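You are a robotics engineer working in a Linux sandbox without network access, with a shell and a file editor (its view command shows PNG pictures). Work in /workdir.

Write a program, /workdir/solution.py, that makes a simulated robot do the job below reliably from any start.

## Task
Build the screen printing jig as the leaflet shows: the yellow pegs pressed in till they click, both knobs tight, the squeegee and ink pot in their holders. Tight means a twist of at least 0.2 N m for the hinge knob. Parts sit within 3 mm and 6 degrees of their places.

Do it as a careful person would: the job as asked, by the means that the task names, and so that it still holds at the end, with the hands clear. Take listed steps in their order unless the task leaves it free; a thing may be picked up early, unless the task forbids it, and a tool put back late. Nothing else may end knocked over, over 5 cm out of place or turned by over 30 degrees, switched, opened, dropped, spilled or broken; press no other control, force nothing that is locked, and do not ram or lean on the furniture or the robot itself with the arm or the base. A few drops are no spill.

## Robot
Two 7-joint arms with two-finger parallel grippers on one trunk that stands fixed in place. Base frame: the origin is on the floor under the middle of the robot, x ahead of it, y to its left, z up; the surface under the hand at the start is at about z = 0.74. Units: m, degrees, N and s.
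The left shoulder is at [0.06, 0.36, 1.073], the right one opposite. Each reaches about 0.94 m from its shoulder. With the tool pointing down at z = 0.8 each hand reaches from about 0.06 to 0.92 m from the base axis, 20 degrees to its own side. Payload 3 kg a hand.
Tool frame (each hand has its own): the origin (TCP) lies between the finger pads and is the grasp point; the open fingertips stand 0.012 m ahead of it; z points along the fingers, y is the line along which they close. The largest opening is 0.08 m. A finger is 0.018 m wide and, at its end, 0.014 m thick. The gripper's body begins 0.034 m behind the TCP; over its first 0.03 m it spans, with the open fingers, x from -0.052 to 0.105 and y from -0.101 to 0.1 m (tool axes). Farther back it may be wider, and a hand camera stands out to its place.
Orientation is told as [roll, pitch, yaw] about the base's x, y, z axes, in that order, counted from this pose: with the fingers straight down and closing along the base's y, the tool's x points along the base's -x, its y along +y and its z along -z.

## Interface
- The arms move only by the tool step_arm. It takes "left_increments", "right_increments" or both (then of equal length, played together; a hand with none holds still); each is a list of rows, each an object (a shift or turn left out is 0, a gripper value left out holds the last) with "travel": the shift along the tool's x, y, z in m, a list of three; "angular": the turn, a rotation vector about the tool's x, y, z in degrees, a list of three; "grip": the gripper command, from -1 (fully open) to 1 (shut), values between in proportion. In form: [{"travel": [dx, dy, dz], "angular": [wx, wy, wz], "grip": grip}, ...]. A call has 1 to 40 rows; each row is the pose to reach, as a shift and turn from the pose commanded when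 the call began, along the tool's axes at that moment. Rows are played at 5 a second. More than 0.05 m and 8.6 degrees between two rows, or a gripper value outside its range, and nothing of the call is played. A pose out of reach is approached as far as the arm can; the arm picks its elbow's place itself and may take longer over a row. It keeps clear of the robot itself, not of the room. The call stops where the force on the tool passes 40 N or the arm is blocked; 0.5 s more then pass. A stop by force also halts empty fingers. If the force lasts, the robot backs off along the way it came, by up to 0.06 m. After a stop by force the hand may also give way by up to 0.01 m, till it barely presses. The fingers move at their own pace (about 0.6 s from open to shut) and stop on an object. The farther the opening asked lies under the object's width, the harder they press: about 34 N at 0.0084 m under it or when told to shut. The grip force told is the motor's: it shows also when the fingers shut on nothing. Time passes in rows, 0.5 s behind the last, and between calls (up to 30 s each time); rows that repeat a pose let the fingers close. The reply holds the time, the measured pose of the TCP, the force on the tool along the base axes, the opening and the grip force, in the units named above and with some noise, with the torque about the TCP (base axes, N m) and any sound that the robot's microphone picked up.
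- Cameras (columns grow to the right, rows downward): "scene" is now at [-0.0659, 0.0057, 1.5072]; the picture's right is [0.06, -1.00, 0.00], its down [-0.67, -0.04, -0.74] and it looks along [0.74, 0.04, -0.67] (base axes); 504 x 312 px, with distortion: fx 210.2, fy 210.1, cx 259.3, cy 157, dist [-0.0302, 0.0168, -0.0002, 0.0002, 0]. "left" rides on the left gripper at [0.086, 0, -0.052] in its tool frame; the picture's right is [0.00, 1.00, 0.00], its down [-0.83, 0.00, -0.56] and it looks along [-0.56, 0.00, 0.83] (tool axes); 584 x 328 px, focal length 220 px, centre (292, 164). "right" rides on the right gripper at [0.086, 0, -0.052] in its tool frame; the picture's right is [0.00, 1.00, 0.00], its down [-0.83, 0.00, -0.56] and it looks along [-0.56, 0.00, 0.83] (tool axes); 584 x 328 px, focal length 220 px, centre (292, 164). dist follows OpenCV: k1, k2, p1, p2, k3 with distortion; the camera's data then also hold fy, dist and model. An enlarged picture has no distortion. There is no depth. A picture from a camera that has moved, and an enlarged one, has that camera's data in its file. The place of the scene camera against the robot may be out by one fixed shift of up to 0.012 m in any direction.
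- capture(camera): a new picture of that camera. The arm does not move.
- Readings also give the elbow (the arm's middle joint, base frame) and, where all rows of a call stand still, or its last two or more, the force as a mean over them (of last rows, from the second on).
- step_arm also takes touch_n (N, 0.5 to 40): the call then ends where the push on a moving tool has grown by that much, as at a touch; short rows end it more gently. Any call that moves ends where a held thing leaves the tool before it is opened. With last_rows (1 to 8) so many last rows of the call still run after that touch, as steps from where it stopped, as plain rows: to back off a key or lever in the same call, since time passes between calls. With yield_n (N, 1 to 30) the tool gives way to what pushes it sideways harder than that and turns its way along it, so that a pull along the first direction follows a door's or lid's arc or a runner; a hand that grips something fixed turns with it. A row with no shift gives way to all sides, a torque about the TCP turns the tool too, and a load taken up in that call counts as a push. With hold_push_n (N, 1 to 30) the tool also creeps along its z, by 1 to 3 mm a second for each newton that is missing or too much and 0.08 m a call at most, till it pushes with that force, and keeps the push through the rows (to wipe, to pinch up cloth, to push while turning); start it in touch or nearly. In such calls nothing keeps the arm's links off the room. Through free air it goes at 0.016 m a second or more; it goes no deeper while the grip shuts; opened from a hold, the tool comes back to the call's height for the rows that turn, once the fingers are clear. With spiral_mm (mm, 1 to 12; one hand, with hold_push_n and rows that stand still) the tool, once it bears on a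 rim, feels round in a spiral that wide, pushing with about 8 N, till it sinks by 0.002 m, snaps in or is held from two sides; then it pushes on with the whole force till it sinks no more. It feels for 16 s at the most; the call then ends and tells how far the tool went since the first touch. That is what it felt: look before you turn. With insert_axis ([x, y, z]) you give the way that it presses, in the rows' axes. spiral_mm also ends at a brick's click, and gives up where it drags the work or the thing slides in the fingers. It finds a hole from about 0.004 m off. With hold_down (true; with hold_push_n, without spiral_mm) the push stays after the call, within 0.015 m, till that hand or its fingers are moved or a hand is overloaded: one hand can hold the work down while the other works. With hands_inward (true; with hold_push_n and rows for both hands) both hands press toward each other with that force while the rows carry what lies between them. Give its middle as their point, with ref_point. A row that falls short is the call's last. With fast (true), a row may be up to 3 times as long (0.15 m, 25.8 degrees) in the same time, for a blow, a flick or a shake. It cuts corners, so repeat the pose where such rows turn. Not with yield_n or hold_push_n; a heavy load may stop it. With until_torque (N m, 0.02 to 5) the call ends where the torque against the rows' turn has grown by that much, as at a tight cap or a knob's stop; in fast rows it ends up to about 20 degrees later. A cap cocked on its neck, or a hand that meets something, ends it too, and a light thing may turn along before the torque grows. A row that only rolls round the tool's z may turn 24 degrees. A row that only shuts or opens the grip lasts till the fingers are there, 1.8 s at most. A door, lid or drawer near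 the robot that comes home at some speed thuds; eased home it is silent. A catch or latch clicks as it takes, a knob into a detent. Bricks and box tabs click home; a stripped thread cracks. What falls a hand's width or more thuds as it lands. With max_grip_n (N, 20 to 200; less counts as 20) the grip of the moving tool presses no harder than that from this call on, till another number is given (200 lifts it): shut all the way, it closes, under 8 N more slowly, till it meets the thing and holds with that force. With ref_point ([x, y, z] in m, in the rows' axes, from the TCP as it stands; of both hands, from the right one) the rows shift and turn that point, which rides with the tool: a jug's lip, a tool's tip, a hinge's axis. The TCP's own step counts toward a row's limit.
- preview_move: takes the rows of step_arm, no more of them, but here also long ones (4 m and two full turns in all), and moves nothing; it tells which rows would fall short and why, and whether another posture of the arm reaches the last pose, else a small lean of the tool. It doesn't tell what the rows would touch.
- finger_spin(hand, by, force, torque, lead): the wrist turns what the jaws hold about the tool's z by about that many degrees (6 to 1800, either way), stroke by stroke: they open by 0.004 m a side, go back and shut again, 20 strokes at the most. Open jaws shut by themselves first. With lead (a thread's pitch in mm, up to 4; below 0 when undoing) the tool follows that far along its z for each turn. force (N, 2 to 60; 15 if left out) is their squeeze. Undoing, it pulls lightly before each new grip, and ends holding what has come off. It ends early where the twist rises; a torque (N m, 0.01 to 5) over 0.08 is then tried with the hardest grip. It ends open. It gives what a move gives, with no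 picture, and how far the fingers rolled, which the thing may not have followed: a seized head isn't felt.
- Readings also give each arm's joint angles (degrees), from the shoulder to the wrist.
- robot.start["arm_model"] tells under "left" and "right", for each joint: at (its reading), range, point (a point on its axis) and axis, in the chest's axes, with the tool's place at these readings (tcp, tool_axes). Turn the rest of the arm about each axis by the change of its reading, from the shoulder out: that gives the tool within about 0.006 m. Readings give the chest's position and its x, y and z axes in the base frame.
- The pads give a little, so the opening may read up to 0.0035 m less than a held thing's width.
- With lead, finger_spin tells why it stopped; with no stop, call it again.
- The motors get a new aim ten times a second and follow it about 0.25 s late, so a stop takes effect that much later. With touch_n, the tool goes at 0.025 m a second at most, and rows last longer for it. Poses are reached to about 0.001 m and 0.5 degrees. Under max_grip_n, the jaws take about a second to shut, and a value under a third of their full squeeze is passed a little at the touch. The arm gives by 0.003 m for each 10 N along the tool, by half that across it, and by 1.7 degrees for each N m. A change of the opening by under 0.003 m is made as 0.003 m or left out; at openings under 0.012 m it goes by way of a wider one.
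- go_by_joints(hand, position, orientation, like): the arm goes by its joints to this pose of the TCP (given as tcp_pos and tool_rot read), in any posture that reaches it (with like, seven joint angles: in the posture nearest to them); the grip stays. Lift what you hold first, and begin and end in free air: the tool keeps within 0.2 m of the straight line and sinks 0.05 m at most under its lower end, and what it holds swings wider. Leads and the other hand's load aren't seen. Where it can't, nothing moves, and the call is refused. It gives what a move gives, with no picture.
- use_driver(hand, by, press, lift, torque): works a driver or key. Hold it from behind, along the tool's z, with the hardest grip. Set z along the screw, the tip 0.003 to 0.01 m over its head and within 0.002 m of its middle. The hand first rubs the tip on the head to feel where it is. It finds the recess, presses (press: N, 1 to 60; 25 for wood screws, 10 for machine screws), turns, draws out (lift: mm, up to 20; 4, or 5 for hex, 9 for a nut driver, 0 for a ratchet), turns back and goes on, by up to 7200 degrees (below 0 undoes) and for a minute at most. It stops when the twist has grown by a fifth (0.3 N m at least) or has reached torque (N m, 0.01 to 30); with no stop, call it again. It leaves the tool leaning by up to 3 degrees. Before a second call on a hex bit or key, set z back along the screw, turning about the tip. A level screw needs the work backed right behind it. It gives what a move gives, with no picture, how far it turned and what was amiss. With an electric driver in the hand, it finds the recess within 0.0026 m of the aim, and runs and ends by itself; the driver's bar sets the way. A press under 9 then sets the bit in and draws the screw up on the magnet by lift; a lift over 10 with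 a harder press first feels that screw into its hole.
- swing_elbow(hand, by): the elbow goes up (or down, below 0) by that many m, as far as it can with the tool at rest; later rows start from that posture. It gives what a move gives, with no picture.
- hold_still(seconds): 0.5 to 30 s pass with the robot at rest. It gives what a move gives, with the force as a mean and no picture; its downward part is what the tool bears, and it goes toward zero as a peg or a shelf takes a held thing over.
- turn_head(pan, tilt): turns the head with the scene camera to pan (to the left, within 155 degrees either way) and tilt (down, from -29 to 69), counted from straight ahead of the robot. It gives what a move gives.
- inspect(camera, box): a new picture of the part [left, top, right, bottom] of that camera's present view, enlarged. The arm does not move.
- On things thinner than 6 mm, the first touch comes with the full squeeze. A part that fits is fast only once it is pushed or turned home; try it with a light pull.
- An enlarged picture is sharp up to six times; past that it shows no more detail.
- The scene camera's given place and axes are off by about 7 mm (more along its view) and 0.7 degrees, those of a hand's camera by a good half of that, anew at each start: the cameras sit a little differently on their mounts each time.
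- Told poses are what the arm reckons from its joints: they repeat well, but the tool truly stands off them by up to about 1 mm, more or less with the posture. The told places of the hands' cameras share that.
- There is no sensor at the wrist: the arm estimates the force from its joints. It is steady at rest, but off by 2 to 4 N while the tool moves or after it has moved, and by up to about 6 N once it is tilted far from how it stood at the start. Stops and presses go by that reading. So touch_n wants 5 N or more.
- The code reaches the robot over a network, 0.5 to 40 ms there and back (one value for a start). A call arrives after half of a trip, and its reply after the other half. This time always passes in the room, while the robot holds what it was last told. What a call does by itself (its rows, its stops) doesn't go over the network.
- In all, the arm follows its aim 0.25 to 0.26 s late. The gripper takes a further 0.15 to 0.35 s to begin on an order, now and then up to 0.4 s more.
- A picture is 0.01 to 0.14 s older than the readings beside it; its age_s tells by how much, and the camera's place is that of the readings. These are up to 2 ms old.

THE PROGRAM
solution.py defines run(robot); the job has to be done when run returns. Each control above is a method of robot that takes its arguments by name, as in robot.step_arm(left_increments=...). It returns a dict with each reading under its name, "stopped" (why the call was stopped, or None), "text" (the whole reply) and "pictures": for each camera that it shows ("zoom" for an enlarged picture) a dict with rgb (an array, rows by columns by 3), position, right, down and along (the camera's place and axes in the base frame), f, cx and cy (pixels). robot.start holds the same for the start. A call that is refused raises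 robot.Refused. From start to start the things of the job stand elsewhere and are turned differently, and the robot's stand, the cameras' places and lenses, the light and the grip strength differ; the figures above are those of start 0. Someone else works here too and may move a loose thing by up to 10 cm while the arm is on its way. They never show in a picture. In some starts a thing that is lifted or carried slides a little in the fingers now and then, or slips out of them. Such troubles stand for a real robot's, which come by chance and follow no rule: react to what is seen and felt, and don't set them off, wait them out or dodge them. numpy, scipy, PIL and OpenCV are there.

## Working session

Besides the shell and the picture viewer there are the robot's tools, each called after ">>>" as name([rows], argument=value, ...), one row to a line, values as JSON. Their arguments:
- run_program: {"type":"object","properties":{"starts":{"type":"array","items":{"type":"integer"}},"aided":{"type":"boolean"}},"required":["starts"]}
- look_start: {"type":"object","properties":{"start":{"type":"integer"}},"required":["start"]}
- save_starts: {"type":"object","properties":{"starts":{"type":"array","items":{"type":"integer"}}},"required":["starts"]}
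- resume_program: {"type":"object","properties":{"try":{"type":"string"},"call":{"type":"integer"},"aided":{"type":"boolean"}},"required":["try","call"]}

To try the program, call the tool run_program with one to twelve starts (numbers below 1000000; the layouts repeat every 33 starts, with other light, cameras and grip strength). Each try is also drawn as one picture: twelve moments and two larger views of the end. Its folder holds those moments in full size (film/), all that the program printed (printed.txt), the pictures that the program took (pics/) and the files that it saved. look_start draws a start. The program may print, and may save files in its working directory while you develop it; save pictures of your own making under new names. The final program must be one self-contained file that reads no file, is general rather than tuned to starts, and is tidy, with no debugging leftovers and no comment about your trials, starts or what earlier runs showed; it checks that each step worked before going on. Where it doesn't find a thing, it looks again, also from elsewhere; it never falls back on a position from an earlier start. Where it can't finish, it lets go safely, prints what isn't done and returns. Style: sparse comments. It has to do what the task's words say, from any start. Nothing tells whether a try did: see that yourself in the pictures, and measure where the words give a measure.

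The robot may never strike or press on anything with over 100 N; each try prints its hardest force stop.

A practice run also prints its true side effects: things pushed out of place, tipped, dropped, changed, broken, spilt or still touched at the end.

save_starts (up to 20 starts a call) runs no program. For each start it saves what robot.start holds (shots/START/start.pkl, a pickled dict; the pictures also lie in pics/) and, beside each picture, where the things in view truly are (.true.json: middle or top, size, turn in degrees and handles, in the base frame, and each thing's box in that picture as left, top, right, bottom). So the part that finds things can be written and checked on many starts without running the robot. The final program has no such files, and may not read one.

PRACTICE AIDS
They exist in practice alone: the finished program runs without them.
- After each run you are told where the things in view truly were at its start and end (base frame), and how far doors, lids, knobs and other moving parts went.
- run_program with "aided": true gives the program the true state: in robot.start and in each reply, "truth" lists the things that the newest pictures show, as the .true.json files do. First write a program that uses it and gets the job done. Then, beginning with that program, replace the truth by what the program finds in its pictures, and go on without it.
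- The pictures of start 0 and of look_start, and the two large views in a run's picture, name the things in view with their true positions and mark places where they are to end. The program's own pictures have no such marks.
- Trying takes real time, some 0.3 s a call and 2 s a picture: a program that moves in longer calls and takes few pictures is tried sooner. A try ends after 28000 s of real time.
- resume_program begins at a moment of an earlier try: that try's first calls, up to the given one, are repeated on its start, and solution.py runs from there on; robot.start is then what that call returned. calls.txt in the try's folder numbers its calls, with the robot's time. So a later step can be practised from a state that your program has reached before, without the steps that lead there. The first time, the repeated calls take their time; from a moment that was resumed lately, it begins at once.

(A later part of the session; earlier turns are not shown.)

```bash
cd /workdir; ls; wc -l src/*.py dev/*.py
```

```text
dev
pics
runs
shots
solution.py
src
start0
   261 src/10_geometry.py
   180 src/15_parts.py
    38 src/17_hand.py
   398 src/20_vision.py
   192 src/30_arm.py
   225 src/40_plan.py
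   254 src/50_bench.py
   375 src/60_job.py
     5 dev/data.py
    40 dev/harness.py
     6 dev/io_.py
    23 dev/m_base.py
    25 dev/m_parts.py
    30 dev/m_parts2.py
    96 dev/measure.py
    23 dev/mini.py
    12 dev/mont.py
    16 dev/o_bin.py
     9 dev/o_cal.py
    32 dev/o_col.py
    15 dev/o_crop.py
    28 dev/o_find.py
    28 dev/o_plan.py
     5 dev/o_show.py
    17 dev/o_tray.py
    26 dev/off.py
    40 dev/t1.py
    69 dev/t2.py
    25 dev/t3.py
    26 dev/t4.py
    31 dev/tri.py
  2550 total
```

```bash
cd /workdir; cat src/10_geometry.py src/15_parts.py src/17_hand.py
```

```text
"""Builds the screen printing jig with two arms and their hand cameras."""

from functools import cached_property, lru_cache
from itertools import islice

import cv2
import numpy as np
from scipy.spatial.transform import Rotation

MM = 0.001
X, Y, Z = np.eye(3)


class Setback(Exception):
    """A step did not work out."""


# ---------------------------------------------------------------- geometry

def norm(v):
    return np.linalg.norm(v, axis=-1)


def unit(v):
    v = np.asarray(v, float)
    return v / np.maximum(norm(v), 1e-12)[..., None]


def from_rotvec(v):
    return Rotation.from_rotvec(v, degrees=True).as_matrix()


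def rotvec(R):
    return Rotation.from_matrix(R).as_rotvec(degrees=True)


def turn(axis, degrees):
    return from_rotvec(np.multiply.outer(degrees, unit(axis)))


def angle(a, b):
    return np.degrees(np.arccos(np.clip((unit(a) * unit(b)).sum(-1), -1, 1)))


def heading(v):
    return np.degrees(np.arctan2(v[..., 1], v[..., 0]))


def wrap(degrees, period=360):
    return (degrees + period / 2) % period - period / 2


def align(a, b):
    """The least rotation that takes direction a to direction b."""
    axis = np.cross(a, b)
    if norm(axis) < 1e-9:
        axis = np.cross(a, X if abs(unit(a)[0]) < 0.9 else Y)
    return turn(axis, angle(a, b))


def circle(radius, count=12):
    return turn(Z, np.arange(count) * 360 / count) @ X * radius


def grid(xs, ys, zs):
    return np.stack(np.meshgrid(xs, ys, zs, indexing="ij"), -1).reshape(-1, 3).astype(float)


def lattice(low, high, pitch):
    """Points from one corner of a box to the other, at most the pitch apart."""
    return grid(*[np.linspace(a, b, int(np.ceil((b - a) / pitch - 1e-6)) + 1) for a, b in zip(low, high)])


def ramp(x, zero, one):
    return np.clip((x - zero) / (one - zero), 0, 1)


class Pose:
    """A rigid placement, or an array of them."""

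    def __init__(self, p=(0, 0, 0), R=np.eye(3)):
        self.p, self.R = np.asarray(p, float), np.asarray(R, float)

    def __matmul__(self, other):
        if isinstance(other, Pose):
            return Pose(self.p + (self.R @ other.p[..., None])[..., 0], self.R @ other.R)
        return np.asarray(other, float) @ self.R.swapaxes(-1, -2) + (self.p[:, None] if self.p.ndim > 1 else self.p)

    def __getitem__(self, index):
        return Pose(self.p[index], self.R[index])

    def __len__(self):
        return len(self.p)

    def inv(self):
        back = self.R.swapaxes(-1, -2)
        return Pose(-(back @ self.p[..., None])[..., 0], back)

    def moved(self, shift):
        return Pose(self.p + shift, self.R)

    def raised(self, height):
        return self.moved(height * Z)

    def turned(self, R, about):
        return Pose(about + (R @ (self.p - about)[..., None])[..., 0], R @ self.R)


def flat(x, y, z, yaw=0.0):
    return Pose((x, y, z), turn(Z, yaw))


def stack(poses):
    return Pose([pose.p for pose in poses], [pose.R for pose in poses])


def spins(degrees):
    return Pose(np.zeros((len(degrees), 3)), turn(Z, degrees))


class Shape:
    """Boxes and rods (given in mm), with the edges and the coloured spots that a camera can see of them."""

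    def __init__(self, pitch=3.0):
        self.pitch = pitch
        self.boxes, self.rods = [], []
        self.edges = np.zeros((0, 12))  # centre of the rounding, tangent, outward, radius, side, weight
        self.spots, self.colours = np.zeros((0, 6)), np.zeros(0, int)

    def _edge(self, centre, tangent, outward, radius, side, weight):
        n = len(centre)
        columns = [centre * MM] + [np.broadcast_to(v, (n, 3)) for v in (tangent, outward)]
        columns += [np.full((n, 1), v) for v in (radius * MM, side, weight)]
        if weight:
            self.edges = np.vstack([self.edges, np.hstack(columns)])

    def _stations(self, low, high):
        n = int(np.clip(round((high - low) / self.pitch), 2, 24))
        return low + (high - low) * (np.arange(n) + 0.7) / (n + 0.4)

    def paint(self, colour, points, normals=Z):
        if colour is not None:
            points = np.asarray(points, float) * MM
            self.spots = np.vstack([self.spots, np.hstack([points, np.broadcast_to(normals, points.shape)])])
            self.colours = np.r_[self.colours, [colour] * len(points)]
        return self

    def box(self, xs, ys, zs, colour=None, bevel=0.5, weight=1.0):
        span = np.sort([xs, ys, zs], axis=1).astype(float)
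        self.boxes.append((span.T * MM, bevel * MM))
        for k in range(3):
            i, j = (k + 1) % 3, (k + 2) % 3
            along = self._stations(span[k, 0] + bevel, span[k, 1] - bevel)
            for a in (0, 1):
                for b in (0, 1):
                    outward = np.zeros(3)
                    outward[[i, j]] = 2 * a - 1, 2 * b - 1
                    centre = np.zeros((len(along), 3))
                    centre[:, k], centre[:, i], centre[:, j] = along, span[i, a], span[j, b]
                    self._edge(centre - bevel * outward, np.eye(3)[k], unit(outward), bevel, 0, weight)
                inner = [low + (high - low) * np.array([0.25, 0.75] if high - low < 40 else [0.07, 0.36, 0.64, 0.93])
                         for low, high in span]
                inner[k] = span[k, a]
                self.paint(colour, grid(*inner), np.eye(3)[k] * (2 * a - 1))
        return self

    def rim(self, centre, radius, weight=1.0, axis=Z, facing=0, bevel=0.0):
        radial = circle(1, int(np.clip(2 * np.pi * radius / self.pitch, 16, 36))) @ align(Z, axis).T
        centres = np.array(centre) + (radius - bevel) * radial - bevel * facing * axis
        self._edge(centres, np.cross(axis, radial), unit(radial + facing * axis), bevel, 0, weight)
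        return self

    def rod(self, start, end, radius, colour=None, bevel=0.5, weight=1.0, ends=(-1, 1)):
        start, end = np.array(start, float), np.array(end, float)
        axis, length = unit(end - start), norm(end - start)
        self.rods.append((start * MM, axis, length * MM, radius * MM, bevel * MM))
        centres = start + np.outer(self._stations(bevel, length - bevel), axis)
        radial = circle(1, 8) @ align(Z, axis).T
        for side in (-1, 1):
            self._edge(centres, axis, np.zeros(3), radius, side, weight)
            self.paint(colour, (start + end) / 2 + side * 0.22 * length * axis + radius * radial, radial)
        for facing in ends:
            centre = end if facing > 0 else start
            self.rim(centre, radius, weight, axis, facing, bevel).paint(colour, centre + 0.6 * radius * radial, facing * axis)
        return self

    def hides(self, points, eye, grow=None):
        """Which of the points lie in or behind a solid, seen from the eye."""
        ray = eye - points
        ray[np.abs(ray) < 1e-9] = 1e-9
        hidden = np.zeros(len(points), bool)
        for span, bevel in self.boxes:
            inset = 0.15 * MM + 0.4 * bevel if grow is None else -grow
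            a, b = (span[0] + inset - points) / ray, (span[1] - inset - points) / ray
            enter, leave = np.minimum(a, b).max(1), np.maximum(a, b).min(1)
            hidden |= (leave > np.maximum(enter, 0)) & (enter < 1)
        for start, axis, length, radius, bevel in self.rods:
            inset = 0.15 * MM + 0.4 * bevel if grow is None else -grow
            offset = points - start
            h, dh = offset @ axis, ray @ axis + 1e-12
            o, d = offset - np.outer(h, axis), ray - np.outer(dh, axis)
            dd, od = (d * d).sum(1) + 1e-15, (o * d).sum(1)
            gap = od ** 2 - dd * ((o * o).sum(1) - (radius - inset) ** 2)
            root = np.sqrt(np.maximum(gap, 0))
            a, b = (inset - h) / dh, (length - inset - h) / dh
            enter = np.maximum((-od - root) / dd, np.minimum(a, b))
            leave = np.minimum((-od + root) / dd, np.maximum(a, b))
            hidden |= (gap > 0) & (leave > np.maximum(enter, 0)) & (enter < 1)
        return hidden

    def holds(self, points, grow):
        inside = np.zeros(points.shape[:-1], bool)
        for span, _ in self.boxes:
            inside |= ((points > span[0] - grow) & (points < span[1] + grow)).all(-1)
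        for start, axis, length, radius, _ in self.rods:
            h = (points - start) @ axis
            inside |= (h > -grow) & (h < length + grow) & (norm(points - start - h[..., None] * axis) < radius + grow)
        return inside

    def outline(self, eye, most=None):
        """The edge points that the eye sees, their tangents and their weights."""
        edges = self.edges if most is None else self.edges[::-(-len(self.edges) // most)]
        centre, tangent, outward = edges[:, 0:3], edges[:, 3:6], edges[:, 6:9]
        radius, side, weight = edges[:, 9:].T
        normal = unit(np.cross(tangent, centre - eye))
        lean = (normal * outward).sum(1)
        normal *= np.where(side != 0, side, np.sign(lean))[:, None]
        crease = (side == 0) & (np.abs(lean) < 0.7) & (radius > 0)
        normal[crease] = outward[crease]
        points = centre + radius[:, None] * normal
        weight = weight * np.where(crease, np.where(radius > 1.5 * MM, 0, 0.4), 1) * ~self.hides(points, eye)
        return points[weight > 0], tangent[weight > 0], weight[weight > 0]

    def patches(self, eye, up):
        """The lit coloured spots that the eye sees, and their colours."""
        points, normals = self.spots[:, :3], self.spots[:, 3:]
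        seen = ((unit(eye - points) * normals).sum(1) > 0.3) & (normals @ up > -0.3)
        seen &= (normals @ up > 0.6) | ~np.isin(self.colours, MIRRORING)
        seen[seen] = ~self.hides(points[seen] + 0.3 * MM * normals[seen], eye)
        return points[seen], self.colours[seen]

    def hulls(self):
        """The corner points of each solid."""
        for span, _ in self.boxes:
            yield grid(*span.T)
        for start, axis, length, radius, _ in self.rods:
            ring = start + circle(radius) @ align(Z, axis).T
            yield np.vstack([ring, ring + length * axis])

    def skin(self, pitch):
        """Points on the surface."""
        points = []
        for span, _ in self.boxes:
            points += [lattice(np.where(axis, face, span[0]), np.where(axis, face, span[1]), pitch)
                       for axis in np.eye(3) for face in span]
        for start, axis, length, radius, _ in self.rods:
            ring = circle(radius, int(2 * np.pi * radius / pitch) + 4) @ align(Z, axis).T
            points += [start + ring + h * axis for h in np.linspace(0, length, int(length / pitch) + 2)]
            points += [start + share * ring + h * axis for h in (0, length) for share in (0.2, 0.6)]
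        points = np.unique(np.vstack(points).round(5), axis=0)
        return points[~self.holds(points, -0.1 * MM)]


# ---------------------------------------------------------------- the things of the job (mm)

YELLOW, RED, ORANGE, BRASS, STEEL, BLACK, DARK, WHITE, BLUE, GREEN, PURPLE, TEAL, WOOD = range(13)
MIRRORING = (BRASS, STEEL)
UPRIGHT, ON_SIDE, OVERTURNED = turn(X, np.array([0, 90, 180]))
BASE_HEIGHT = 15 * MM
TRAY_HEIGHT = 8.3 * MM


class Kind:
    """A shape with its symmetry about z (0: round), the ways it can lie, the rolls about x that look alike,
    and its pinches: closing axis, middle along that axis, width and cost."""

    def __init__(self, name, shape, period=360, lies=(UPRIGHT,), twins=(), pinches=()):
        self.name, self.shape, self.period, self.lies, self.twins, self.pinches = name, shape, period, lies, twins, pinches
        self.corners = np.vstack(list(shape.hulls()))
        self.middle = (self.corners.min(0) + self.corners.max(0)) / 2
        self.radius = norm(self.corners - self.middle).max()
        self.tolerance = max(self.radius / 14, MM)
        self.colours = set(shape.colours[:1]) | set(shape.colours) - {BLACK, DARK, STEEL}
        self.likenesses = spins(np.arange(0, 360, period or 22.5))

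    @cached_property
    def core(self):
        inside = grid(*np.linspace(self.corners.min(0), self.corners.max(0), 15)[1:-1].T)
        return inside[self.shape.holds(inside, 0)]

    @cached_property
    def skin(self):
        return self.shape.skin(max(self.radius / 14, 3 * MM))


class Thing:
    def __init__(self, kind, pose, score=1.0, evidence=0.0):
        self.kind, self.pose, self.score, self.evidence = kind, pose, score, evidence

    @property
    def middle(self):
        return self.pose @ self.kind.middle

    @property
    def corners(self):
        return self.pose @ self.kind.corners


class Seat:
    """Where a part belongs on the base, and from how far above that it has to come straight down."""

    def __init__(self, x, y, z, entry, yaw=0):
        self.pose, self.entry = flat(x * MM, y * MM, z * MM, yaw), entry * MM


def add_slot(shape, x, y, colour):
    for side in (-1, 1):
        shape.box(x + side * np.array([3.75, 10.75]), (y - 41.7, y + 41.7), (0, 22), colour, weight=0.7)
        shape.box((x - 3.75, x + 3.75), y + side * np.array([36, 41.7]), (0, 22), weight=0.3)
    return shape


def base_shape():
    shape = Shape(5).box((-120, 120), (-115, 115), (-12, 0), weight=0.8).paint(TEAL, grid((-110, -35, 40, 110), (-60, 60, 105), 0))
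    add_slot(shape, 105, 0, BLACK).paint(BLACK, circle(18.4, 8) + (-80, -91, 8))
    shape.rod((-80, -91, 0), (-80, -91, 8), 19.8, bevel=1, weight=0.6)
    for x, y in ((17, 36.5), (-63, 36.5), (-88.5, 0), (-108, 0)):
        shape.rim((x, y, 0), 3.45)
    for x in (15, -60):
        shape.rod((x, 0, 0), (x, 0, 7.5), 3.9, weight=0)
    for y in (-85, 85):
        shape.rod((53, y, 0), (53, y, 35), 3, weight=0.3, ends=()).rod((97, y, 0), (97, y, 48), 3, weight=0.3, ends=())
    return shape


def stud_shape(radius, length, colour):
    return Shape(2).rod((0, 0, 0), (0, 0, 9), 3.5, colour, 1, ends=(-1,)).rod((0, 0, 9), (0, 0, 9 + length), radius, colour, 0.7)


def bar_shape(height, colour):
    shape = Shape()
    if colour == STEEL:
        shape.box((-33, 33), (-11, 11), (0, 11), weight=0.5).paint(STEEL, grid((-28, -12, 12, 28), (-6, 6), 0), -Z)
        shape.box((-33, -6.5), (-11, 11), (11, height), STEEL).box((6.5, 33), (-11, 11), (11, height), STEEL)
        for z, normal in ((0, -Z), (height, Z)):
            shape.paint(DARK, grid((-23, -21, 21, 23), (-1, 1), z), normal)
    else:
        shape.box((-33, 33), (-11, 11), (0, height), colour)
    for centre in grid((-22, 22), 0, (0, height)):
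        shape.rim(centre, 3.5)
    return shape


def knob_shape():
    shape = Shape(2.5).rod((0, 0, 0), (0, 0, 7), 8, BLACK, ends=(-1,), weight=0.6).rod((0, 0, 7), (0, 0, 19), 14.2, BLACK, 1)
    return shape.rim((0, 0, 19), 3.3).rim((0, 0, 0), 3.3)


def platen_shape():
    return Shape(4).box((-57, 57), (-28, 28), (0, 10), weight=0.5).box((-57, 57), (-28, 28), (10, 14), WHITE)


def screen_shape():
    shape = Shape(6).box((-176, -29), (-51, 51), (1, 2), weight=0).paint(PURPLE, grid((-160, -130, -75, -45), (-34, 34), 2))
    for xs in ((-190, -176), (-29, -15)):
        shape.box(xs, (-65, 65), (0, 16))
    for side in (-1, 1):
        shape.box((-176, -29), (51 * side, 65 * side), (0, 16)).box((-15, 7), (60 * side, 72 * side), (2, 13), weight=0.6)
    return shape.rod((0, -95, 7), (0, 95, 7), 4).paint(STEEL, grid(0, (-40, -20, 20, 40), 11))


def squeegee_shape():
    return Shape(3.5).box((-35, 35), (-3, 3), (0, 20), GREEN).box((-36, 36), (-9, 9), (20, 55), WOOD, 3)


def pot_shape():
    shape = Shape().rod((0, 0, 0), (0, 0, 32), 16, bevel=1, ends=(-1,)).rod((0, 0, 32), (0, 0, 44), 16.5, WHITE, 1)
    return shape.paint(BLUE, circle(16) + 4 * Z, circle(1)).paint(BLUE, circle(9, 8), -Z)


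def tray_shape(rests, rack):
    shape = Shape(5).box((-164.7, 164.7), (-144.7, 144.7), (-8.3, 0)).paint(WOOD, grid((-150, -60, 60, 150), (-130, 0, 130), 0))
    for x, y, _ in grid((-140, -91), rests, 0):
        shape.box((x - 2.5, x + 2.5), (y - 11, y + 11), (0, 8))
    if rack:
        add_slot(shape.box((-33, -7), (-58, 128), (0, 12)), 70, 60, None)
        for y in (-40, 10, 60, 110):
            shape.rim((-20, y, 12), 4)
    return shape


def leaflet_room():
    shape = Shape(99)
    for k in range(9):
        shape.box((17 * k, 200), (-340, 340), (0, 30 * k + 30))
    return shape


def bar_pinches(height):
    return (Y, 0, 22, 0), (X, 0, 66, 0.7), (Z, height / 2, height, 0.5)


def stud_pinches(radius, length):
    return (Y, 0, 2 * radius, 0), (Y, 0, 7, 0.2), (Z, (9 + length) / 2, 9 + length, 0.5)


ANY_WAY = UPRIGHT, ON_SIDE, OVERTURNED
BASE = Kind("base", base_shape())
PEG = Kind("peg", stud_shape(7, 15, YELLOW), 0, ANY_WAY, (180,), stud_pinches(7, 15))
BUMPER = Kind("bumper", stud_shape(8, 17, RED), 0, ANY_WAY, (180,), stud_pinches(8, 17))
PLATEN = Kind("platen", platen_shape(), 180, pinches=[(Y, 0, 56, 0)])
SHIM = Kind("shim", bar_shape(8, ORANGE), 180, ANY_WAY[:2], pinches=bar_pinches(8))
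BLOCK = Kind("block", bar_shape(22, STEEL), 180, ANY_WAY, (90, 180, 270), bar_pinches(22))
SCREEN = Kind("screen", screen_shape(), pinches=[(Y, 58, 14, 0), (Y, -58, 14, 0), (X, -22, 14, 0.3), (X, -183, 14, 0.5)])
KEEPER = Kind("keeper", bar_shape(6, BRASS), 180, ANY_WAY[:2], pinches=bar_pinches(6))
KNOB = Kind("knob", knob_shape(), 0, ANY_WAY, (180,), [(Y, 0, 28, 0), (Y, 0, 16, 0.5), (Z, 9.5, 19, 0.5)])
POT = Kind("ink pot", pot_shape(), 0, ANY_WAY, (180,), [(Y, 0, 32.4, 0), (Z, 22, 44, 0.5)])
SQUEEGEE = Kind("squeegee", squeegee_shape(), 180, ANY_WAY, pinches=[(Y, 0, 18, 0), (X, 0, 72, 0.7)])
PARTS = SCREEN, PLATEN, POT, SHIM, KEEPER, PEG, BUMPER, KNOB, SQUEEGEE, BLOCK

TRAYS = {"left": Kind("tray", tray_shape((8, 114), False)), "right": Kind("tray", tray_shape((-56, 50), True))}
STOCK = {"left": [SCREEN, POT, SHIM, KEEPER, KNOB, BLOCK],
         "right": [PLATEN, SHIM, KEEPER, PEG, PEG, PEG, BUMPER, KNOB, SQUEEGEE, BLOCK]}
BIN_RIM = Kind("rim", Shape(8).box((-150, 150), (0, 4), (-1, 0)))
BIN = Kind("bin", Shape(99).box((-200, 320), (-2, 25), (-60, 1)).box((-200, 320), (25, 330), (-60, 60)))
BEHIND_TRAYS = Kind("leaflet", leaflet_room())

STEPS = {
    PEG: [Seat(17, 36.5, -9, 9), Seat(-63, 36.5, -9, 9), Seat(-88.5, 0, -9, 9)],
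    BUMPER: [Seat(-108, 0, -9, 9)],
    PLATEN: [Seat(-22.5, 0, 0, 8)],
    SHIM: [Seat(75, y, 0, 48) for y in (-85, 85)],
    BLOCK: [Seat(75, y, 8, 40) for y in (-85, 85)],
    SCREEN: [Seat(75, 0, 16, 11)],
    KEEPER: [Seat(75, y, 30, 18) for y in (-85, 85)],
    KNOB: [Seat(97, y, 42, 6) for y in (-85, 85)],
    POT: [Seat(-80, -91, 0, 8)],
    SQUEEGEE: [Seat(105, 0, 2, 20, 90)],
}
KNOB_TRAVEL = 6 * MM
PINS = np.array([(15, 0, 0), (-60, 0, 0)]) * MM


# ---------------------------------------------------------------- the hand (tool frame, mm)

WIDE_OPEN = 0.08
FINGER_LENGTH = 12 * MM
PAD_MIDDLE, PAD_HALF = 3.3 * MM, 8.5 * MM


@lru_cache(maxsize=64)
def fingers(width, gap=0.0):
    """The room that the fingers sweep between a width and a gap more on each side."""
    shape = Shape(99)
    for side in (-1, 1):
        for inner, outer, zs in ((0, 14.5, (-5.5, 12)), (2, 20, (-14, -5.5)), (2, 26, (-35, -14))):
            shape.box((-9, 9), side * (width / MM / 2 + np.array([inner, outer + gap / MM])), zs, weight=0)
    return Kind("fingers", shape)


def body_shape():
    shape = Shape(99).box((-20, 20), (-101, 101), (-48, -34.5)).box((-30, 30), (-101, 101), (-100, -48))
    shape.box((-52, -30), (-16, 16), (-82, -45)).box((30, 74), (-25, 25), (-90, -58))
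    for xs, z in (((74, 97), -49), ((97, 106), -54), ((106, 115), -64)):
        shape.box(xs, (-25, 25), (-90, z))
    return shape


BODY = Kind("hand", body_shape())
BODY_POINTS = BODY.shape.skin(10 * MM)
BODY_POINTS = np.vstack([BODY_POINTS[BODY_POINTS[:, 2] > -0.085], *(circle(0.05) - z * Z for z in (0.12, 0.16, 0.2, 0.24))])


@lru_cache(maxsize=64)
def finger_points(width, gap):
    """Points on the fingers, those of the tips first."""
    points = fingers(width, gap).shape.skin(4.6 * MM)
    points = points[points[:, 2] > -0.024]
    return points[np.argsort(-points[:, 2])]
```

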